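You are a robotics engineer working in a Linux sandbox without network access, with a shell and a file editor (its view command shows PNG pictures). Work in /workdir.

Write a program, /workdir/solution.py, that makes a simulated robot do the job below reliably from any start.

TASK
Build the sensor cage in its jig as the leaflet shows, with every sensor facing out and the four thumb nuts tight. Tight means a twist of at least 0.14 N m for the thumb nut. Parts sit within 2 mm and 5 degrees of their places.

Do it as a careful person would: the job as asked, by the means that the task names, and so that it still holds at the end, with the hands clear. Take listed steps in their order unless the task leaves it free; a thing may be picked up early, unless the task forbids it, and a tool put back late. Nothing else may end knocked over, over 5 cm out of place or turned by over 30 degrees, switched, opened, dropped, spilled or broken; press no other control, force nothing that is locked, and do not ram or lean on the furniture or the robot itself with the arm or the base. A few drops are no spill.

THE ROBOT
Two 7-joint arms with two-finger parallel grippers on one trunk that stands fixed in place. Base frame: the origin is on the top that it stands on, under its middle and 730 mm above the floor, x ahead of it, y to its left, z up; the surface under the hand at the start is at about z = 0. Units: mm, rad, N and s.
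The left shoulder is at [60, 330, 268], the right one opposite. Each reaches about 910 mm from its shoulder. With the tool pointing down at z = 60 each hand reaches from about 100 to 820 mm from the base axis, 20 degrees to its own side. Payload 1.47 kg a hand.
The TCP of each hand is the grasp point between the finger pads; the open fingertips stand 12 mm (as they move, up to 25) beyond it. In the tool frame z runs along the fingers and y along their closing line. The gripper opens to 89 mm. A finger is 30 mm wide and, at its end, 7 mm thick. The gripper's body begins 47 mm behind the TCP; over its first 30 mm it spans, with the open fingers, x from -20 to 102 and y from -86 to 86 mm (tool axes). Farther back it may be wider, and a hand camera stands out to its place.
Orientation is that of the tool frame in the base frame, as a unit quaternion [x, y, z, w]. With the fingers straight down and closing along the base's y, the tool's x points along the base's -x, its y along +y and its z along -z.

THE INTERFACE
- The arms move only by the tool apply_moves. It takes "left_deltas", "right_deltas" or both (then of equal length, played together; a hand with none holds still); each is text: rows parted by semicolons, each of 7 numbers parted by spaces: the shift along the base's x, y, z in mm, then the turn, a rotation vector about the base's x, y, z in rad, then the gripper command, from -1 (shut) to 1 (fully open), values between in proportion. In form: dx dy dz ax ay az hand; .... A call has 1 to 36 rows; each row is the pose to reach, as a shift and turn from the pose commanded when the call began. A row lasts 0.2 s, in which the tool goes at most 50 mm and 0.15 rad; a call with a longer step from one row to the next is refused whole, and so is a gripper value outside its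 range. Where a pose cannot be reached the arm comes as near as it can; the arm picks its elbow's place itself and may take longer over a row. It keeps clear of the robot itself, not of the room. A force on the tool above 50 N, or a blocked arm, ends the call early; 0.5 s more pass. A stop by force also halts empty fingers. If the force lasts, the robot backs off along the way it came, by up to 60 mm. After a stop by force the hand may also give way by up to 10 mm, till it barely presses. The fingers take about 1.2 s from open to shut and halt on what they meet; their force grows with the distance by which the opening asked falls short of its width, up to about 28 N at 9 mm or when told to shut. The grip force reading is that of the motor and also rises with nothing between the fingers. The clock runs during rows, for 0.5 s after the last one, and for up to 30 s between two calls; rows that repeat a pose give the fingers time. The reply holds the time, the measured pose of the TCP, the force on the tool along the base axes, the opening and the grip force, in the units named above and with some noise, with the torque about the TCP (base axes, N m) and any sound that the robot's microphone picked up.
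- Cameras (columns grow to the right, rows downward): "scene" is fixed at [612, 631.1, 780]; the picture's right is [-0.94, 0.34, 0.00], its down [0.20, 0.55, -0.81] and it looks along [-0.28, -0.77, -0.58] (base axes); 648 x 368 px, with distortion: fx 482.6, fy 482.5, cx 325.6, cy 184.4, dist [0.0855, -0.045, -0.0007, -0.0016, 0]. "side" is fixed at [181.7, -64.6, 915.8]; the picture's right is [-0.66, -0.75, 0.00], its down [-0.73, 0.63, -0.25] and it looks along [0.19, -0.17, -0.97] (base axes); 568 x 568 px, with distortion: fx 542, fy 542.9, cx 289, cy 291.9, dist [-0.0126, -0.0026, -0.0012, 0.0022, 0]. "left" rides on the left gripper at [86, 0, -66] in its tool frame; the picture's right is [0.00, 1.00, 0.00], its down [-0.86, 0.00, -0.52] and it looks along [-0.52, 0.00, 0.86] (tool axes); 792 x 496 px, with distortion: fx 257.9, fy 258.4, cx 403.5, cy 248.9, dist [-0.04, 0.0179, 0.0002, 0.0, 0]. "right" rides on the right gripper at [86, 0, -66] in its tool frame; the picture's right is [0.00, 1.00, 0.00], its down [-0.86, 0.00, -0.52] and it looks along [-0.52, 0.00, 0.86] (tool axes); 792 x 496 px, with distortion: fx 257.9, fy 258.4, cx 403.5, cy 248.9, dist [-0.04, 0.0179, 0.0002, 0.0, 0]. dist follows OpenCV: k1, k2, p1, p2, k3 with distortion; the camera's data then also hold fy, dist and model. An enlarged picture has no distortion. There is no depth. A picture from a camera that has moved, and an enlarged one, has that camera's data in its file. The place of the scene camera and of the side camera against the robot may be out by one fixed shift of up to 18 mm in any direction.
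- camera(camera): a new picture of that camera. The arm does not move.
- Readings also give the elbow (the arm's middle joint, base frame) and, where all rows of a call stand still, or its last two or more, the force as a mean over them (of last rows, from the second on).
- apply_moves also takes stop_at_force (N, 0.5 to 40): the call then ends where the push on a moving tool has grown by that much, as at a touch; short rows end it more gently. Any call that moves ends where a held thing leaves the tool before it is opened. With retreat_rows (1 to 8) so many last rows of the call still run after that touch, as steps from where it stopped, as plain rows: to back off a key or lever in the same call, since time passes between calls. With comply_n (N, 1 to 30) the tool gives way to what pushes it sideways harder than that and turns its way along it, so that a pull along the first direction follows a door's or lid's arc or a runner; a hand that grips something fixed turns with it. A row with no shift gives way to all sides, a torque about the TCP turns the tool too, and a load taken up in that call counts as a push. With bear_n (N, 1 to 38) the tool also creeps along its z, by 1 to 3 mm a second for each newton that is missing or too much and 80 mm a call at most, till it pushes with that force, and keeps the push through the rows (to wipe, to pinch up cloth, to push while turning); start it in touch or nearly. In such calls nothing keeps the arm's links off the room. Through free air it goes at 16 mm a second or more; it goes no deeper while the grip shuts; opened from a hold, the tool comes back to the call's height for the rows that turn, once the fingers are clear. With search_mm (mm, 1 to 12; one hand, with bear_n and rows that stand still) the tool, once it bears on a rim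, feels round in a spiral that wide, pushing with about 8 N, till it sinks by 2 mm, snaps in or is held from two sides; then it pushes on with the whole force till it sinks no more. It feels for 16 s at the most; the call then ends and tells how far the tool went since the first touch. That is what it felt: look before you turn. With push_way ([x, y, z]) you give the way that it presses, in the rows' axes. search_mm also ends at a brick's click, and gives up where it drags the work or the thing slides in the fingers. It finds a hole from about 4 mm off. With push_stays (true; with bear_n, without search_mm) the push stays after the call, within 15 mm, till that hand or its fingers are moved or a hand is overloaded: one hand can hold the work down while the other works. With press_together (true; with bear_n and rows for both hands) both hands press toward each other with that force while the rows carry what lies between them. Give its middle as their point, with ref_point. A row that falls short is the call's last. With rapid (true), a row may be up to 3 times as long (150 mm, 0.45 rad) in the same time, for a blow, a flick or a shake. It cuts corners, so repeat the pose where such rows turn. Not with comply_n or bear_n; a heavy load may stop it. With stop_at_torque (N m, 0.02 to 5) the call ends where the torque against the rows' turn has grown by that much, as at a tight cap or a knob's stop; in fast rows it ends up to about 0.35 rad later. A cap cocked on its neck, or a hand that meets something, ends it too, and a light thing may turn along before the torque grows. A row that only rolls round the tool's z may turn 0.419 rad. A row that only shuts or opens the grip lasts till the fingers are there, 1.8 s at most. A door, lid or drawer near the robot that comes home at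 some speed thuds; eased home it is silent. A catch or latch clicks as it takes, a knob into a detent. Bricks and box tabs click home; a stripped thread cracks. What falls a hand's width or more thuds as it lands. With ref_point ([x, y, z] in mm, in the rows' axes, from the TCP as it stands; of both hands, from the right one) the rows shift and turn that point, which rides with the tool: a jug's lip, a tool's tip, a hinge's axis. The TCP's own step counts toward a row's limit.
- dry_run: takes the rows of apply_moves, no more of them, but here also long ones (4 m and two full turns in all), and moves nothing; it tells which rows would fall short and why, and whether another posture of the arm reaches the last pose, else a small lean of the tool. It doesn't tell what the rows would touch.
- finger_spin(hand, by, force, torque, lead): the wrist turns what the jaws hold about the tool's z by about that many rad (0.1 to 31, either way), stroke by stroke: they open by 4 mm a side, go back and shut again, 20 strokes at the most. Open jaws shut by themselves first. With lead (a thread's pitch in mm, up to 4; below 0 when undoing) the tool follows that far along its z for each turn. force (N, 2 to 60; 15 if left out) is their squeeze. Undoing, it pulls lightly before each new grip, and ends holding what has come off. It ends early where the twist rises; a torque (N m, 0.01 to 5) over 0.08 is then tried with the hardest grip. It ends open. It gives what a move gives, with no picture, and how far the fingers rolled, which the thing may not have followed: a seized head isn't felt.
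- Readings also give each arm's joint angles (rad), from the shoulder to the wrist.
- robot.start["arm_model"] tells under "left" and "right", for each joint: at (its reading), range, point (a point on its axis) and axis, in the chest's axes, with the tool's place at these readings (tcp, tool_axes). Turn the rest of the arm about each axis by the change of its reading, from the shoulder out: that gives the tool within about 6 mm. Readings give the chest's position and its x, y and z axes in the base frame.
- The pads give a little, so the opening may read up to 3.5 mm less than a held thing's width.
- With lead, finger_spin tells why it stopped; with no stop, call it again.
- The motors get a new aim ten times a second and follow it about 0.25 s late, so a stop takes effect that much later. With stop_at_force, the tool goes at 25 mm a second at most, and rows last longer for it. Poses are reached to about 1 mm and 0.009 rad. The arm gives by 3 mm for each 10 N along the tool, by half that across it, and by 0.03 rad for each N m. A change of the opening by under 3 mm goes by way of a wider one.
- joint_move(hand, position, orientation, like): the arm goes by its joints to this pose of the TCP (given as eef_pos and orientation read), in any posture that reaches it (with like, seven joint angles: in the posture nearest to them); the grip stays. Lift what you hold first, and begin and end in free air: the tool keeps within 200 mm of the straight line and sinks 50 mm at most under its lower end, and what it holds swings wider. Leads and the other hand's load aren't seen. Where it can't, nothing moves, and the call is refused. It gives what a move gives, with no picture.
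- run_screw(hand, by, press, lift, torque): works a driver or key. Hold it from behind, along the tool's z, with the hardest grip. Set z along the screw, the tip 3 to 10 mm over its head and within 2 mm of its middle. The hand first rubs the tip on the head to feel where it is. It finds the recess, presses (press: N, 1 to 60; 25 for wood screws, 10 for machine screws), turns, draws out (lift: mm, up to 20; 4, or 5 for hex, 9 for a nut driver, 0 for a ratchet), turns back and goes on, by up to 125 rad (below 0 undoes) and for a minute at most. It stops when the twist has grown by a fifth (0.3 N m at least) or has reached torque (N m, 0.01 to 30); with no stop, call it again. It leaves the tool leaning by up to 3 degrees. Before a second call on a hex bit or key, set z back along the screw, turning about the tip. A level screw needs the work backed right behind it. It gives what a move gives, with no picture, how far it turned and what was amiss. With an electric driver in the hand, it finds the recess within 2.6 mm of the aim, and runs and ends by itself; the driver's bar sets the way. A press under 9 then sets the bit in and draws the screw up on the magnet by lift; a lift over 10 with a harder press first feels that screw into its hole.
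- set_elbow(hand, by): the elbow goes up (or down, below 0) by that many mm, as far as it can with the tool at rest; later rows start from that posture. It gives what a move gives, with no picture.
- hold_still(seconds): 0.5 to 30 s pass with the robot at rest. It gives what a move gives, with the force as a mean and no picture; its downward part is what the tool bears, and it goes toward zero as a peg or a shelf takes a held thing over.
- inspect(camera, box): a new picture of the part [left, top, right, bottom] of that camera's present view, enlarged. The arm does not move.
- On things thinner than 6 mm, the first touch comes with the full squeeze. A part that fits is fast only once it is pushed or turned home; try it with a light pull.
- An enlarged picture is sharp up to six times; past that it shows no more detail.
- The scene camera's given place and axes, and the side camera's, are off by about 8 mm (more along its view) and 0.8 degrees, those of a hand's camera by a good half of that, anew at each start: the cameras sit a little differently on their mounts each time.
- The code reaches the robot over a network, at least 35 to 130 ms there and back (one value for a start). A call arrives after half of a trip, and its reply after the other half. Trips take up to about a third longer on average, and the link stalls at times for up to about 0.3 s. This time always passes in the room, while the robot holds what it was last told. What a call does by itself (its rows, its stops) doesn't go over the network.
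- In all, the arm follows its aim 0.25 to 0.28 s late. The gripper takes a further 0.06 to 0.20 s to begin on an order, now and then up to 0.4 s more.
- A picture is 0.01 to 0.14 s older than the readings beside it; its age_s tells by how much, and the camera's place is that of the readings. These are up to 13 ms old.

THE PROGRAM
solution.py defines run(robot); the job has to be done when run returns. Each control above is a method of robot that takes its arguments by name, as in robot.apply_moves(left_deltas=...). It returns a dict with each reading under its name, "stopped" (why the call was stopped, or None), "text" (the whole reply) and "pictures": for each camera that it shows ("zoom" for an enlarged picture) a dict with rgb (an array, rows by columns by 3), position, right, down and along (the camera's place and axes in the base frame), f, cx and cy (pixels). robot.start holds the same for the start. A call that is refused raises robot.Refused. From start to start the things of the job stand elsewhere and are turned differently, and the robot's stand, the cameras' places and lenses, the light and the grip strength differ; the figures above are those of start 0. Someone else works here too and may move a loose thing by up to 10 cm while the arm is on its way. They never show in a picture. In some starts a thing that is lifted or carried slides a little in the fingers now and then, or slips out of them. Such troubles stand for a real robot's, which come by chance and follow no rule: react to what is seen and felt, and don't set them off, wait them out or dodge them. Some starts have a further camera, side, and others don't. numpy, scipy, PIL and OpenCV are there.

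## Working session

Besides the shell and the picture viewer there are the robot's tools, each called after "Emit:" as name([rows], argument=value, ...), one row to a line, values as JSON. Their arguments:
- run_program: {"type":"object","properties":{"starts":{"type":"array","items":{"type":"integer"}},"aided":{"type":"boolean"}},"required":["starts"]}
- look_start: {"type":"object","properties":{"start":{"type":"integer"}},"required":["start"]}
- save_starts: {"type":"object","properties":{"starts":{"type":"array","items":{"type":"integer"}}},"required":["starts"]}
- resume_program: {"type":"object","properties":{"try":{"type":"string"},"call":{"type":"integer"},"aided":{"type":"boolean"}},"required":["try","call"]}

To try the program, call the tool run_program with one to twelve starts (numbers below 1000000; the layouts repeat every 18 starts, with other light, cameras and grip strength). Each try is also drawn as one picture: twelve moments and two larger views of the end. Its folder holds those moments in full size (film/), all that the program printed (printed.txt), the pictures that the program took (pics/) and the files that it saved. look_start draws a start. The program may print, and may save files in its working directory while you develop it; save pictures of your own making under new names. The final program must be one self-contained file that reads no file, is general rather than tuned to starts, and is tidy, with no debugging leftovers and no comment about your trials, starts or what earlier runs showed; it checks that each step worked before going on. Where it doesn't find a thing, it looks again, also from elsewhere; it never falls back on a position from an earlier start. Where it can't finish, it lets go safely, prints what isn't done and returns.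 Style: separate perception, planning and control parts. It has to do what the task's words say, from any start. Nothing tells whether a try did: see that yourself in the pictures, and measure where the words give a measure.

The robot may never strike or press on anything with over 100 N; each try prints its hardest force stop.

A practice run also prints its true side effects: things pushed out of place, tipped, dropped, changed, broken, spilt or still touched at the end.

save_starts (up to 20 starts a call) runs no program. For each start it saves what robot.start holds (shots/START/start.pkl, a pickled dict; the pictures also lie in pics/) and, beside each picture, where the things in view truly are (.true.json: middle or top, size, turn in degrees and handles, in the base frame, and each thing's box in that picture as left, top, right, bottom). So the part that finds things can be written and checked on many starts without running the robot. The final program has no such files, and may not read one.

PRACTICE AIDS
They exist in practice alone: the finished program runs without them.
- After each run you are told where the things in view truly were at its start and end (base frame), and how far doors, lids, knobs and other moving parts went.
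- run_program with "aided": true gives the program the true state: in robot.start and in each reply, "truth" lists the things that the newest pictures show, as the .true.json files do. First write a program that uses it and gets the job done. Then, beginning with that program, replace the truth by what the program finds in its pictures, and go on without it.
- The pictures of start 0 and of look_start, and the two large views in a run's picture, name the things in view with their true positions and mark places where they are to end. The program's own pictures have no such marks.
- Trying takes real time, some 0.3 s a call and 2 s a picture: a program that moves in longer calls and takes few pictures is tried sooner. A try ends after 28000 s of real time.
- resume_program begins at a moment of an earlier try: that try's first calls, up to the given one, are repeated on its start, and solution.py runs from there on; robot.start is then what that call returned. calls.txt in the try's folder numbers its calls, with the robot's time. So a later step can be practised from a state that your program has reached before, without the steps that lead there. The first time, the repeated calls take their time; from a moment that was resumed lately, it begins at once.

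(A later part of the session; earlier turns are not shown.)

```bash
cd /workdir && cat dev/src/e_kinds.py dev/src/f_kinematics.py
```

```text
# ======================================================================================
# The kinds of parts: how each is recognised, where it is held and where it belongs
# ======================================================================================

class Pinch(NamedTuple):
    """A place to hold a part, in its own frame."""
    point: np.ndarray
    closing: np.ndarray
    width: float
    opening: float
    depth: float            # how far past the point the fingertips go, the floor permitting
    floor: float = 2.0      # how near they may come to what the part rests on
    cost: float = 0.0


def corners(jig, height):
    return [jig @ upright(0, 0, 0, k * QUARTER) @ upright(BOLT_AT, BOLT_AT, height) for k in range(4)]


def is_upright(part):
    return part[2, 2] > math.cos(0.1)


def distinct(sightings, kind):
    """Of (score, pose) pairs that stand for the same part, only the best; the best first."""
    kept = []
    for score, part in sorted(sightings, key=first, reverse=True):
        if all(kind.apart(part, other) for _, other in kept):
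            kept.append((score, part))
    return kept


def straightened(part, point):
    """A part that all but stands upright, turned about a point of its own till it does."""
    if part[2, 2] < math.cos(0.06):
        return part
    return turn_about(apply(part, point), aligning(part[:3, 2], Z)) @ part


def squeezed(hold, pinch):
    """The pose in the tool's frame into which the shutting fingers push a part."""
    point, closing = apply(hold, pinch.point), hold[:3, :3] @ pinch.closing
    return pose(-point[1] * Y) @ turn_about(point, aligning(closing, np.sign(closing[1]) * Y)) @ hold


STRAY_SLACK = (5, 5, 5, 0.12, 0.12, 0.12)
STRAY_SPREAD = (2, 2, 3, 0.06, 0.06, 0.1)


class Kind:
    """Each kind has `guesses` for its parts as they are laid out, and `leads` for those that have strayed."""

    look_turn = 0.7                             # the camera swings this far to both sides of a part
    slack = (12, 12, 2, 0.02, 0.02, 0.28)       # how far a guess may be off, along and about the part's axes
    spread = (3, 3, 4, 0.02, 0.02, 0.1)         # the same, once it has been scanned for
    slide = 30                                  # how far it can slide in the fingers and still be held
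    way_in = 4.0                                # how far it goes past the mouth of its seat once it has found it
    stances = (Z,)                              # the directions that point up when a part is set aside

    def bounds(self, part, margin=0.0):
        points = self.shape.points
        low, high = points.min(0) - margin, points.max(0) + margin
        return apply(part, list(itertools.product(*zip(low, high))))

    def middle(self, part):
        return apply(part, self.shape.middle)

    def foot(self, part):
        return apply(part, self.shape.points)[:, 2].min()

    def apart(self, part, other):
        return np.linalg.norm(self.middle(part) - self.middle(other)) > 11

    def turned(self, part, rotvec):
        return part @ turn_about(self.shape.middle, rotvec)

    def stance(self, up, middle, yaw):
        return upright(*middle, yaw) @ pose(rotvec=aligning(up, Z)) @ pose(-self.shape.middle)

    def variants(self, guess):
        """(pose, slack) for what is hard to tell from the guess at a distance."""
        return [(guess, self.slack)]

    def merit(self, support, part, top):
        """How much to believe in a part that was seen from a distance."""
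        return support

    def twins(self, part):
        """Poses that come to the same."""
        return [part]

    def refine(self, views, guess, reaches, scenery):
        return fit(views, self.shape, guess, self.spread if is_upright(guess) else STRAY_SPREAD, reaches, scenery)

    def locate(self, views, guess, scenery):
        """(support, pose) of the part in close views of the guess."""
        scans = sorted((scan(views, self.shape, *variant, scenery) for variant in self.variants(guess)), key=first)
        starts = [guess, *(part for _, part in scans[-3:]), scan(views, self.shape, guess, STRAY_SLACK, scenery)[1]]
        return max((self.refine(views, start, (2.5, 1.5, 1, 0.6), scenery) for start in starts), key=first)

    def in_fingers(self, view, hold):
        """(support, pose in the tool's frame) of a held part, which may have slid and turned between the pads."""
        def settle(start, reaches):
            return fit([view], self.shape, start, (2, 0.5, 3, 0.01, 0.05, 0.01), reaches, frame=frame)

        part, frame = view.tool @ hold, view.tool @ pose(18 * Z)
        fits = [settle(part, reaches) for reaches in ((1, 0.6), (4, 2, 1, 0.6))]
        for fall in np.arange(0, self.slide, 8):
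            slid = scan([view], self.shape, raised(part, -fall), (8, 0, 5, 0, 0.25, 0), frame=frame)[1]
            support, slid = settle(slid, (2, 1, 0.6))
            fits.append((support - 0.08, slid))
        support, part = max(fits, key=first)
        return support, inverse(view.tool) @ part

    def cover(self, part):
        """What may hide some of the part where it stands."""
        return []

    def oriented(self, views, part):
        return part

    def seatings(self, seat):
        return [seat @ upright(0, 0, 0, k * QUARTER) for k in range(4)]

    def sits(self, part, seat):
        turn = min(np.linalg.norm(rotvec_of(inverse(seating) @ part)) for seating in self.seatings(seat))
        return np.abs(self.middle(part) - self.middle(seat)).max() < 2.5 and turn < 0.09

    def rests(self, spot):
        """Poses in which the part can be set down there."""
        for up, yaw in itertools.product(self.stances, turns(2 * math.pi, 45)):
            rest = self.stance(up, spot, yaw)
            yield raised(rest, -self.foot(rest))

    def topple(self, rest):
        """How far tilted a part may be let go, and still fall into this rest."""
        return 0.0


class Post(Kind):
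    name, shape = 'corner post', POST
    entry = BOLT_TOP - SOCKET_FLOOR
    stand_in = [box(-7.4, 7.4, -7.4, 7.4, 0, POST_HEIGHT, DARK)]
    pinches = [Pinch(height * Z, closing, POST_WIDTH, 28, 15) for height in (45, 61) for closing in (X, Y)]
    stances = (Z, X, Y, -X, -Y)

    def guesses(self, top):
        return [upright(x, y, BOARD_TOP) for score, x, y, _ in search_posts(top, 6) if score > 0.25]

    def leads(self, top, homes):
        for _, x, y, _ in search_posts(top, 6):
            for (variant, _), tilt in itertools.product(self.variants(upright(x, y, 4)), (0.03, 0.25)):
                yield variant, (7, 7, 5, tilt, tilt, 0.3)
        for height in (10, 20):
            for _, x, y, yaw in search_lying_posts(top, height + 5, 5):
                yield self.stance(-X, (x, y, height), yaw), (7, 4, 7, 0.08, 0.25, 0.15)

    def variants(self, guess):
        return [(guess @ upright(0, 0, 0, yaw), self.slack) for yaw in turns(QUARTER, 30)]

    def twins(self, part):
        return [twin for twin in (part, self.turned(part, math.pi * X)) if twin[2, 2] > -0.5]

    def seats(self, jig):
        return corners(jig, SOCKET_FLOOR)


class Panel(Kind):
    """Once its sensor has been found, a panel's y axis points to that side."""

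    name, shape = 'sensor panel', PANEL
    look_turn = 1.1
    slack = (12, 12, 2, 0.05, 0.01, 0.04)
    spread = (2, 2, 1, 0.04, 0.01, 0.04)
    slide = 20
    entry = SOCKET_FLOOR + POST_HEIGHT - SOCKET_TOP
    stand_in = [box(-39.3, 39.3, -1, 1, 0, PANEL_HEIGHT, HIDES)]
    pinches = ([Pinch(np.array((x, 0, z)), Y, PANEL_THICKNESS, 16, 8.5)
                for x, z in ((0, 61.5), (0, 8.5), (-30.8, 35), (30.8, 35))]
               + [Pinch(48 * Z, X, PANEL_WIDTH, 87, 5, -1.5, 6), Pinch(35 * Z, Z, PANEL_HEIGHT, 82, 5, -1.5, 6)])
    stances = (Y, -Y)

    def guesses(self, top):
        _, x, y, yaw = search_rack(top, 1)[0]
        return [upright(x, y, RACK_FLOOR, yaw) @ upright(0, slot) for slot in RACK_SLOTS]

    def leads(self, top, homes):
        slots = [part for _, part in distinct([(0, slot) for slot in homes + self.guesses(top)], self)]
        for slot, along, tilt in itertools.product(slots, (-36, 0, 36), (-0.42, -0.21, 0, 0.21, 0.42)):
            yield slot @ pose((along, 0, 2), (tilt, 0, 0)), (18, 12, 4, 0.11, 0.02, 0.06)
        for height in (5, 18):
            for _, x, y, yaw in search_flat_panels(top, height, 3):
                yield self.stance(Y, (x, y, height), yaw), (3, 7, 3, 0.25, 0.05, 0.25)

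    def twins(self, part):
        return [twin for twin in (part, self.turned(part, math.pi * Y)) if twin[2, 2] > -0.5]

    def cover(self, part):
        return placed([box(-46, 46, -6, 6, -5, RAIL_HEIGHT, HIDES)], part) if part[2, 2] > 0.7 else []

    def oriented(self, views, part):
        return part if sensor_evidence(views, part) > 0 else self.turned(part, math.pi * Z)

    def seats(self, jig):
        return [jig @ upright(0, 0, 0, k * QUARTER) @ upright(0, BOLT_AT, SOCKET_TOP) for k in range(4)]

    def seatings(self, seat):
        return [seat]

    def topple(self, rest):
        return 0.9


class Lid(Kind):
    name, shape = 'slip ring panel', LID
    slack = (8, 8, 2, 0.01, 0.01, 0.05)
    spread = (3, 3, 2, 0.02, 0.02, 0.05)
    entry = BOLT_TOP - SOCKET_FLOOR - POST_HEIGHT
    stand_in = [box(-53, 53, -53, 53, 0, LID_THICKNESS, HIDES), cone(0, 0, 2, LID_HEIGHT, 11, 11, HIDES, 8)]
    pinches = [Pinch(19 * Z, upright(0, 0, 0, yaw)[:3, 0], HUB_WIDTH, 38, 11) for yaw in turns(math.pi, 22.5)]

    def guesses(self, top):
        return [upright(x, y, 0, yaw) for score, x, y, yaw in search_lid(top, 2) if score > 0.15]

    def leads(self, top, homes):
        return [(upright(x, y, 6, yaw), (5, 5, 8, 0.2, 0.2, 0.04)) for _, x, y, yaw in search_lid(top, 3)]

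    def seats(self, jig):
        return [raised(jig, SOCKET_FLOOR + POST_HEIGHT)]


class Nut(Kind):
    name, shape = 'thumb nut', NUT
    slack = (7, 7, 8, 0.14, 0.14, 0)
    spread = (3, 3, 4, 0.06, 0.06, 0)
    slide, way_in = 10, -2.0
    entry = BOLT_TOP - SOCKET_FLOOR - POST_HEIGHT - LID_THICKNESS
    stand_in = [cone(0, 0, 0, NUT_HEIGHT, 9.6, 9.6, HIDES, 8)]
    pinches = [Pinch(7.5 * Z, X, NUT_WIDTH, 29, 5)]
    stances = (Z, Y, -Y)

    def guesses(self, top):
        return [upright(x, y, BOARD_TOP / 2) for score, x, y, _ in search_nuts(top, 6) if score > 0.25]

    def leads(self, top, homes):
        spots = np.maximum(yellow_spots(top, 8), yellow_spots(top, 20))
        peaks = search_nuts(top, 6) + top.peaks(lambda yaw: spots, [0], 8, 15)
        for _, guess in distinct([(-rank, upright(x, y, 6)) for rank, (_, x, y, _) in enumerate(peaks)], self):
            yield from self.variants(guess)

    def variants(self, guess):
        """Upright, upside down, and on its side."""
        level = self.stance(Z, self.middle(guess), 0)
        return ([(level, self.slack), (self.turned(level, math.pi * X), self.slack)]
                + [(self.stance(Y, self.middle(guess), yaw), (7, 8, 7, 0.1, 0.27, 0)) for yaw in turns(2 * math.pi, 30)])

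    def merit(self, support, part, top):
        middle = self.middle(part)
        return (support + top.value_at(yellow_spots(top, middle[2]), middle)) / 2

    def twins(self, part):
        level = math.atan2(-part[2, 0], part[2, 1]) if tilt_of(part) > 0.1 else 0.0
        return [part @ upright(0, 0, 0, level + yaw) for yaw in turns(math.pi, 22.5)]

    def seats(self, jig):
        return corners(jig, SOCKET_FLOOR + POST_HEIGHT + LID_THICKNESS)

    def seatings(self, seat):
        return [seat @ upright(0, 0, 0, yaw) for yaw in turns(2 * math.pi, 22.5)]

    def sits(self, part, seat, height=2.0):
        return gap(part, seat) < 2.5 and abs(part[2, 3] - seat[2, 3]) < height and part[2, 2] > math.cos(0.2)

    def topple(self, rest):
        return 0.45 if is_upright(rest) else 0.2


def sensor_evidence(views, panel):
    """Above zero where the middle of the panel's +y face is more speckled than that of the other."""
    x, z = np.meshgrid(np.arange(-11, 11, 0.3), np.arange(-6, 6, 0.6) + PANEL_HEIGHT / 2)
    total = 0.0
    for view in views:
        face = np.sign(apply(inverse(panel), view.camera[:3, 3])[1])
        points = apply(panel, np.dstack([x, np.full(x.shape, 2.0 * face), z]))
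        patch = brightness(sample(view.rgb, view.project(points)).astype(np.float32))
        total += face * np.abs(patch - cv2.blur(patch, (15, 1))).mean()
    return total


# ======================================================================================
# Planning: postures of the arm
# ======================================================================================

def tool_at(position, side):
    """Fingers down, with the camera towards the bearing `side`."""
    return upright(*position, side) @ pose(rotvec=(math.pi, 0, 0))


def about(axis, angles):
    return Rotation.from_euler(axis, angles[:, None]).as_matrix()


class Kinematics:
    """An arm whose joints, when it stands straight up, turn about z and y by turns."""

    def __init__(self, start, name):
        model = start['arm_model'][name]
        self.rest, self.limits = np.array(model['at']), np.array(model['range'])
        chest = pose(start['chest position'])
        chest[:3, :3] = np.transpose(start['chest axes'])
        self.axes, self.points = unit(np.array(model['axis']) @ chest[:3, :3].T), apply(chest, model['point'])
        self.tool = pose(model['tcp'])
        self.tool[:3, :3] = np.transpose(model['tool_axes'])
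        self.tool = chest @ self.tool
        tool, (self.shoulder, _, _, elbow, _, wrist, _) = self.forward(np.zeros(7))
        self.upper_arm, self.forearm, self.hand = elbow - self.shoulder, wrist - elbow, pose(-wrist) @ tool

    def forward(self, angles):
        """The tool's pose, and a point on each joint's axis."""
        T, points = np.eye(4), []
        for axis, point, turn in zip(self.axes, self.points, angles - self.rest):
            points.append(apply(T, point))
            T = T @ turn_about(point, axis * turn)
        return T @ self.tool, np.array(points)

    def postures(self, target):
        """Joint angles, elbows and wrists for a pose of the tool, in small steps of the last joint."""
        q7 = np.tile(np.linspace(*self.limits[6], 360), 2)
        hand = target[:3, :3] @ self.hand[:3, :3].T @ about('z', -q7)
        wrists = target[:3, 3] - hand @ self.hand[:3, 3]
        reach = np.einsum('nji,nj->ni', hand, wrists - self.shoulder)
        upper, fore = (complex(link[2], link[0]) for link in (self.upper_arm, self.forearm))
        in_hand = reach[:, 2] + 1j * reach[:, 0]
        with np.errstate(invalid='ignore'):
            bend = np.arccos(((reach ** 2).sum(1) - abs(upper) ** 2 - abs(fore) ** 2) / (2 * abs(upper * fore)))
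            q4 = np.angle(upper / fore) + bend
            in_forearm = upper * np.exp(-1j * q4) + fore
            q6 = wrap(np.repeat([1, -1], 360) * np.arccos(in_forearm.real / np.abs(in_hand)) - np.angle(in_hand))
            q5 = np.arctan2(-reach[:, 1] / in_forearm.imag, (in_hand * np.exp(1j * q6)).imag / in_forearm.imag)
        good = np.isfinite(q5)
        if not good.any():
            return np.zeros((0, 7)), np.zeros((0, 3)), np.zeros((0, 3))
        q4, q5, q6, q7 = q4[good], q5[good], q6[good], q7[good]
        R = hand[good] @ about('y', -q6) @ about('z', -q5) @ about('y', -q4)
        sign = -np.sign(R[:, 2, 0])
        q1, q3 = np.arctan2(sign * R[:, 1, 2], sign * R[:, 0, 2]), np.arctan2(sign * R[:, 2, 1], -sign * R[:, 2, 0])
        q2 = sign * np.arccos(np.clip(R[:, 2, 2], -1, 1))
        return np.c_[q1, q2, q3, q4, q5, q6, q7], self.shoulder + R @ self.upper_arm, wrists[good]

    def room(self, angles):
        """How far each joint is from the nearer end of its range."""
        return np.minimum(angles - self.limits[:, 0], self.limits[:, 1] - angles)

    def bearing(self, point):
        return math.atan2(point[1] - self.shoulder[1], point[0] - self.shoulder[0])

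    def outward(self, point, radius):
        """The point, pushed away from the column to at least that radius."""
        reach = (point - self.shoulder) * (1, 1, 0)
        return point + reach * max(0.0, radius / np.linalg.norm(reach) - 1)
```

```bash
cd /workdir && cat dev/src/g_planner.py dev/src/h_control.py
```

```text
# ======================================================================================
# Planning: ways of the hand
# ======================================================================================

PALM = Shape(palm_solids(), 12).points
NO_LOAD = np.zeros((0, 3))
WRIST_RADIUS = 80.0
ELBOW_ROOM = 180.0      # how far past the middle of the work the elbow may go, to the arm's own side
STROKE = 1.6            # how far the hand turns in one stroke on a nut
FIRST_TURN = 0.5        # how far it turns a nut to start it on its thread


@functools.lru_cache(None)
def finger_points(opening):
    return Shape(finger_solids(opening, LIGHT), 5).points


def drawn_back(tool, distance):
    return tool @ pose((0, 0, -distance))


def wrist_side(angles):
    """The way the wrist is bent. It is +1 for carrying, as it can only change while the hand is empty."""
    return np.sign(angles[..., 5])


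def crowding(clearance, berth):
    """The cost of coming nearer to something than `berth`; infinite at a touch."""
    return np.where(clearance < 0.5, math.inf, 3 * np.clip(1 - clearance / berth, 0, 1) ** 2)


class Space:
    """Keeps the arm off known things, and its bulk from the room beyond the work."""

    def __init__(self, kinematics):
        self.arm = kinematics
        self.own_body = [cone(*kinematics.shoulder[:2], 0, 330, 62, 62, sides=16), cone(0, 0, 0, 500, 45, 45, sides=12)]
        self.middle = kinematics.shoulder * (1, 1, 0) + (280, 100, 0)
        self.things, self.failed = [], []

    @property
    def hub(self):
        """A place where the wrist has room to turn all round."""
        return self.arm.outward(self.middle, 300)

    def vantage(self, point):
        """A place near the point over which the hand can turn all round."""
        bearing, radius = np.clip(self.arm.bearing(point), -1.2, 1.1), np.linalg.norm((point - self.arm.shoulder)[:2])
        point = self.arm.shoulder * (1, 1, 0) + np.clip(radius, 250, 560) * upright(0, 0, 0, bearing)[:3, 0]
        excess = np.clip((point - self.middle) * (1, -1, 0), 0, None) * (1, -1, 0)
        return self.arm.outward(point - excess * max(0.0, 1 - 130 / (self.beyond(point) + 1e-6)), 250)

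    @property
    def top(self):
        return max([BOLT_TOP] + [solid.edges[..., 2].max() for solid in self.things])

    def over(self, tool, load=NO_LOAD):
        """The pose raised straight up till hand and load clear all things."""
        hand = apply(tool, np.vstack([PALM, finger_points(30)]))[:, 2].min() - 45
        return raised(tool, max(0.0, self.top - apply(tool, load)[:, 2].min(initial=hand + 35) + 35))

    def beyond(self, points):
        """How far the points lie past the middle of the work, ahead and to the arm's own side."""
        return np.linalg.norm(np.clip((points - self.middle) * (1, -1, 0), 0, None), axis=-1)

    def near(self, points, margin):
        centre = points.mean(0)
        reach = np.linalg.norm(points - centre, axis=1).max() + margin
        return [solid for solid in self.things if np.linalg.norm(solid.centre - centre) < reach + solid.radius]

    def risk(self, tool, opening=30):
        """The cost of having the hand at this pose."""
        palm, fingers = apply(tool, PALM), apply(tool, finger_points(opening))
        cost = (max(0, self.beyond(palm).max() - 230) / 50) ** 2 + crowding(palm[:, 2].min() - 8, 25)
        cost += crowding(min(solid.distance(palm).min() for solid in self.own_body), 40) + crowding(fingers[:, 2].min() + 4, 1)
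        cost += crowding(min([solid.distance(palm).min() - 3 for solid in self.near(palm, 18)], default=99), 15)
        cost += crowding(min([solid.distance(fingers).min() for solid in self.near(fingers, 6)], default=99), 6)
        for other in self.failed:
            (x, y, z), distance = np.diag(inverse(other) @ tool)[:3], np.linalg.norm(other[:3, 3] - tool[:3, 3])
            cost += 2 * (3 + x) * y ** 6 * z ** 16 if distance < 20 else 0
        return cost

    def strains(self, tool):
        """The postures for this pose of the tool, and how awkward each is."""
        angles, elbows, wrists = self.arm.postures(tool)
        room = self.arm.room(angles)
        good = (room.min(1) > 0.02) & (angles[:, 4] > -2)
        angles, elbows, wrists, room = angles[good], elbows[good], wrists[good], room[good]
        inside = elbows[:, 1] - self.arm.shoulder[1]
        cost = (((inside - np.clip(inside, min(10, self.middle[1] - self.arm.shoulder[1] - 100), 110)) / 45) ** 2
                + (np.clip(self.middle[1] - ELBOW_ROOM - elbows[:, 1], 0, None) / 8) ** 2
                + 0.7 * angles[:, 2] ** 2 + 0.7 * angles[:, 4] ** 2 + 40 * np.clip(-0.95 - angles[:, 1], 0, None) ** 2
                + 40 * np.sum(np.clip(0.25 - room, 0, None) ** 2, 1) + 3 * np.clip(0.5 - room[:, 6], 0, None)
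                + (np.clip(self.beyond(wrists) + WRIST_RADIUS - 260, 0, None) / 30) ** 2
                + crowding(wrists[:, 2] - WRIST_RADIUS - 10, 40))
        if len(wrists) and wrists[:, 2].min() < self.top + WRIST_RADIUS + 20:
            for solid in self.things:
                cost += crowding(solid.distance(wrists) - WRIST_RADIUS, 20)
        return angles[cost < 40], cost[cost < 40]

    def visit(self, poses, start, wrist=None):
        """(cost, first joint angles) for going through the poses in one posture, coming from `start`."""
        angles, cost = self.strains(poses[0])
        if wrist is not None:
            cost = np.where(wrist_side(angles) == wrist, cost, math.inf)
        for tool in poses[1:]:
            later, strain = self.strains(tool)
            if not len(later) or not len(angles):
                return math.inf, None
            jump = np.abs(angles[:, None, :6] - later[:, :6]).max(2)
            jump = np.maximum(jump, np.abs(angles[:, None, 6] - later[:, 6]) / 2.5)
            cost = np.hypot(cost, (strain + jump ** 2 + np.where(jump > 1.1, math.inf, 0)).min(1))
        cost = cost + 0.15 * np.abs(angles[:, 6] - start[6]) + 0.5 * np.abs(angles[:, 4] - start[4])
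        return (cost.min(), angles[cost.argmin()]) if cost.min(initial=math.inf) < math.inf else (math.inf, None)

    def is_clear(self, postures, load):
        """Whether the way by the joints keeps as clear of everything as its ends do."""
        body, measures = np.vstack([PALM, finger_points(30)[::5], load]), []
        for start, end in zip(postures, postures[1:]):
            for angles in np.linspace(start, end, 12):
                tool, joints = self.arm.forward(angles)
                points = apply(tool, body)
                measures.append((280 - max(self.beyond(points).max(), self.beyond(joints[5]) + WRIST_RADIUS),
                                 min(solid.distance(points).min() for solid in self.own_body) - 25,
                                 points[:, 2].min() - self.top - 20, joints[3, 1] - self.middle[1] + ELBOW_ROOM + 10))
        return bool((np.min(measures, 0) > np.minimum(np.minimum(measures[0], measures[-1]), 0) - 5).all())

    def routes(self, start, goal, load):
        """Lists of postures to go through on the way, the shortest first. Detours lead towards the hub."""
        over_hub = tool_at(self.hub + 280 * Z, self.arm.bearing(self.hub))
        hubs = [self.visit([over_hub], np.zeros(7), wrist_side(end))[1] for end in (start, goal)]
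        for shares in ((0, 0), (0.4, 0), (0, 0.4), (0.4, 0.4), (1, 0), (0, 1), (1, 1)):
            route = [np.r_[(end + share * (hub - end))[:6], end[6]]
                     for end, hub, share in zip((start, goal), hubs, shares) if share]
            if shares == (1, 1) or (wrist_side(start) == wrist_side(goal) and self.is_clear([start, *route, goal], load)):
                yield route

    def looks(self, tool, start, best_turn):
        """Two (pose, joint angles) with the camera swung to either side of where it is at this pose."""
        chosen = []
        for sign in (-1, 1):
            options = []
            for turn, back in itertools.product((0.1, 0.35, 0.7, 1.1, 1.5, 2.0), (0, 80)):
                look = self.over(drawn_back(tool, back) @ upright(0, 0, 0, sign * turn))
                cost, angles = self.visit([look], start, 1)
                options.append((cost + self.risk(look) + 2 * (turn - best_turn) ** 2 + back / 80, look, angles))
            chosen.append(min(options, key=first))
        return [(look, angles) for cost, look, angles in chosen if cost < math.inf]


# ======================================================================================
# Planning: where to take hold of a part, and where to take it
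# ======================================================================================

class Pickup(NamedTuple):
    cost: float
    part: np.ndarray = None
    tool: np.ndarray = None
    pinch: Pinch = None
    angles: np.ndarray = None


class Delivery(NamedTuple):
    cost: float
    part: np.ndarray = None     # the pose in which the part is to end
    seat: int = None            # the number of its seat, or None if it is only set aside
    let_go: np.ndarray = None   # its pose when the fingers open, from which it settles by its weight
    angles: np.ndarray = None


LEANS = (0.0, 0.3, -0.3, 0.55, -0.55, 0.8, -0.8, -1.05)     # above zero: towards the camera
BACK_OFF = 50.0
REGRASP_COST = 7.0


def grasps(kind, part):
    """Ways to take hold of the part from above, as they would be with nothing else around."""
    floor = kind.foot(part)
    highest = max(apply(part, pinch.point)[2] for pinch in kind.pinches)
    for pinch in kind.pinches:
        point, closing = apply(part, pinch.point), part[:3, :3] @ pinch.closing
        down = unit(closing * closing[2] - Z)
        if down[2] > -0.35 or point[2] < highest - 30:
            continue
        depth = min(pinch.depth, (point[2] - floor - pinch.floor - abs(closing[2]) * (pinch.opening / 2 + 4)) / -down[2])
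        for across, lean in itertools.product((closing, -closing), LEANS if depth > 0 else ()):
            frame = np.vstack([np.c_[np.cross(across, down), across, down, point], (0, 0, 0, 1)])
            sin, cos = abs(math.sin(lean)), math.cos(lean)
            from_corner = min(PAD_WIDTH / 2, depth / (sin + cos)) if lean else PAD_WIDTH / 2
            on_pad = np.array((np.sign(lean) * (PAD_WIDTH / 2 - from_corner), 0,
                               finger_reach(pinch.width) - (depth - from_corner * sin) / cos))
            cost = pinch.cost + 4 * abs(lean) + 6 * abs(closing[2]) + (highest - point[2]) / 6
            yield Pickup(cost, part, frame @ pose(rotvec=(0, -lean, 0)) @ pose(-on_pad), pinch)


def wound(tool, nut, angle):
    """The pose of the tool after it has turned a nut clockwise."""
    return turn_about(nut[:3, 3], -angle * Z) @ tool


def lean_of(tool):
    return math.acos(np.clip(-tool[2, 2], -1, 1))


def stops_from(rest):
    """How often a part that was set aside like this may be set aside again."""
    return 0 if is_upright(rest) else 1


class Planner:
    """Brings a part to a seat, or first sets it aside in a pose from which that is easier."""

    def __init__(self, space, kind, seats, spots):
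        self.space, self.kind = space, kind
        self.seats = [Delivery(0, seating, number) for number, seat in seats.items() for seating in kind.seatings(seat)]
        self.rests = [Delivery(REGRASP_COST + cost, rest) for cost, spot in spots for rest in kind.rests(spot)]
        self.onward_costs = {}

    def pickups(self, part, start):
        """(least cost, pickup) for the pickups that work, roughly the best first."""
        space, own = self.space, placed(self.kind.stand_in, part)
        for grasp in sorted((grasp for twin in self.kind.twins(part) for grasp in grasps(self.kind, twin)), key=first):
            body = apply(grasp.tool, np.vstack([PALM, finger_points(grasp.pinch.opening)]))
            cost = space.risk(grasp.tool, grasp.pinch.opening) + crowding(min(solid.distance(body).min() for solid in own), 1)
            if cost < math.inf:
                effort, angles = space.visit([space.over(drawn_back(grasp.tool, BACK_OFF)), grasp.tool], start, 1)
                if angles is not None:
                    yield grasp.cost, grasp._replace(cost=grasp.cost + cost + effort, angles=angles)

    def easiest(self, part, start):
        best = Pickup(math.inf)
        for least, pickup in self.pickups(part, start):
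            if least > best.cost:
                break
            best = min(best, pickup, key=first)
        return best

    def twist(self, nut, start):
        """The best way to take hold of a nut on its bolt, from straight above and with room for a stroke."""
        best = Pickup(math.inf)
        for grasp in (grasp for twin in self.kind.twins(nut) for grasp in grasps(self.kind, twin) if lean_of(grasp.tool) < 0.01):
            poses = [grasp.tool, wound(grasp.tool, nut, STROKE)]
            cost, angles = self.space.visit([self.space.over(drawn_back(grasp.tool, BACK_OFF)), *poses], start)
            cost += np.mean([self.space.risk(tool, grasp.pinch.opening) for tool in poses])
            best = min(best, grasp._replace(cost=cost, angles=angles), key=first)
        return best

    def letting_go(self, target, hold, pinch):
        """(cost, pose of the tool) for letting go of a part so that it ends at the target."""
        kind, goal = self.kind, target.part @ inverse(hold)
        if target.seat is None:
            tip = min(lean_of(goal), kind.topple(target.part))
            goal = turn_about(kind.middle(target.part), unit(np.cross(Z, goal[:3, 2])) * tip) @ goal
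            goal = raised(goal, kind.foot(target.part) - kind.foot(goal @ hold))
            fall = max(0.0, 2 - apply(goal, finger_points(pinch.opening))[:, 2].min())
            return (tip + fall / 3 if fall < 15 else math.inf), raised(goal, fall)
        if pinch.width == PANEL_WIDTH:
            slide = BOLT_TOP + 5 - apply(goal, finger_points(pinch.opening))[:, 2].min()
            return (0 if slide < kind.entry - 20 else math.inf), raised(goal, slide)
        return 0.0, goal

    def delivery(self, part, tool, pinch, start, limit=math.inf, stops=2):
        """The best place for a part held like this, if there is one that costs less than the limit."""
        space, best, hold = self.space, Delivery(limit), inverse(tool) @ part
        options = []
        for target in self.seats + [rest for rest in self.rests if stops_from(rest.part) < stops]:
            if target.cost < limit and lean_of(target.part @ inverse(hold)) < 1.6:
                cost, goal = self.letting_go(target, hold, pinch)
                options.append((target.cost + cost + gap(goal, tool) / 200 + 3 * lean_of(goal), target, goal))
        for cost, target, goal in sorted(options, key=first):
            if cost >= best.cost:
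                break
            is_started = target.seat is not None and isinstance(self.kind, Nut)
            poses = [goal, wound(goal, target.part, FIRST_TURN)] if is_started else [goal]
            cost += np.mean([space.risk(tool_pose, pinch.opening) for tool_pose in poses])
            if cost < best.cost:
                effort, angles = space.visit([space.over(goal, self.kind.bounds(hold)), *poses], start, 1)
                cost += effort
                cost += self.onward(target.part, angles) if cost < best.cost and target.seat is None else 0
                if cost < best.cost:
                    best = target._replace(cost=cost, let_go=goal @ hold, angles=angles)
        return best

    def onward(self, rest, start):
        """What it will cost to go on from a pose in which the part is set aside."""
        key = tuple(np.round(np.r_[self.kind.middle(rest), rest[:3, 2]], 1))
        if key not in self.onward_costs:
            self.onward_costs[key] = self.plan(rest, start, 40, stops_from(rest))[0]
        return self.onward_costs[key]

    def plan(self, part, start, limit=math.inf, stops=2):
        """(cost, pickup) of the best way to go on with this part; the pickup is None if there is none."""
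        best = (limit, None)
        for least, pickup in self.pickups(part, start):
            if least > best[0] - 1:
                break
            if pickup.cost > best[0] - 1:
                continue
            delivery = self.delivery(pickup.part, pickup.tool, pickup.pinch, pickup.angles, best[0] - pickup.cost, stops)
            if delivery.part is not None:
                best = pickup.cost + delivery.cost, pickup
        return best


# ======================================================================================
# Control
# ======================================================================================

NUT_TORQUE = 0.22       # N m, well above the 0.14 asked for


class Dropped(Trouble):
    """The part has left the fingers."""


def between(start, end, share):
    T = pose(rotvec=rotvec_of(end @ inverse(start)) * share) @ start
    T[:3, 3] = start[:3, 3] + (end[:3, 3] - start[:3, 3]) * share
    return T


class Hand:
    """One arm with its gripper. `aim` is the pose commanded, `pose` the one measured."""

    MOST_ROWS = 36
    WIDEST = 89.0

    def __init__(self, robot, name):
        self.robot, self.name = robot, name
        self.command, self.held_width, self.trail = 1.0, None, []
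        self.note(robot.start)

    def note(self, reply, aim=None):
        """Takes over the readings of a reply."""
        def reading(key):
            return np.array(reply[f'{self.name}_{key}'], float)

        self.pose = pose(reading('eef_pos'), Rotation.from_quat(reading('orientation')).as_rotvec())
        self.aim = self.pose if aim is None or reply['stopped'] else aim
        self.angles, self.opening = reading('joint angles'), float(reading('width'))
        self.force = reading('mean force' if f'{self.name}_mean force' in reply else 'contact_force')
        self.squeeze, self.stopped = float(reading('grasp_force')), reply['stopped']
        self.trail.append(self.pose[:3, 3])
        if self.held_width is not None and (self.opening < 0.45 * self.held_width or self.squeeze < 6
                                            or 'left the tool' in (self.stopped or '')):
            self.held_width = None
            raise Dropped('it slipped out of the fingers')

    def rows(self, poses):
        rows = [[*(T[:3, 3] - self.aim[:3, 3]), *rotvec_of(T @ inverse(self.aim)), self.command] for T in poses]
        return {f'{self.name}_deltas': '; '.join(' '.join(f'{value:.4f}' for value in row) for row in rows)}

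    def follow(self, poses, **options):
        """Goes through the poses, one a row. Tells whether nothing stopped it."""
        for start in range(0, len(poses), self.MOST_ROWS):
            part = poses[start:start + self.MOST_ROWS]
            self.note(self.robot.apply_moves(**self.rows(part), **options), part[-1])
            if self.stopped:
                return False
        return True

    def move(self, target, step=30.0, **options):
        """Goes straight there, `step` mm a row."""
        count = math.ceil(max(np.linalg.norm(target[:3, 3] - self.aim[:3, 3]) / step,
                              np.linalg.norm(rotvec_of(target @ inverse(self.aim))) / 0.13, 1))
        return self.follow([between(self.aim, target, (k + 1) / count) for k in range(count)] + [target], **options)

    def reach(self, target):
        """Goes straight there through what should be free air, gently enough to feel if it is not."""
        if not self.move(target, 20, stop_at_force=8) or np.linalg.norm(self.pose[:3, 3] - target[:3, 3]) > 4:
            raise Trouble('the hand did not get through')

    def swing(self, target, angles):
        """Goes by the joints."""
        reply = self.robot.joint_move(hand=self.name, position=[float(v) for v in target[:3, 3]],
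                                      orientation=[float(v) for v in Rotation.from_matrix(target[:3, :3]).as_quat()],
                                      like=[float(v) for v in angles])
        self.note(reply, target)
        if self.stopped:
            raise Trouble(f'the arm was {self.stopped}')

    def screw(self, by):
        """Turns a nut stroke by stroke, and ends open. Tells whether it has come tight."""
        self.held_width = None
        self.note(self.robot.finger_spin(hand=self.name, by=by, force=15, torque=NUT_TORQUE,
                                         lead=math.copysign(THREAD_PITCH, by)))
        return 'torque asked for' in (self.stopped or '')

    def set_opening(self, opening):
        """The fingers go there with the next move."""
        self.command, self.held_width = 2 * opening / self.WIDEST - 1, None

    def open(self, opening):
        self.set_opening(opening)
        self.follow([self.aim] * 3)

    def grip(self, width):
        """Shuts on a thing of that width."""
        self.open(0)
        if abs(self.opening - width) > min(3.0, 0.6 * width) or self.squeeze < 8:
            raise Trouble('the fingers did not shut on it')
        self.held_width = self.opening
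```

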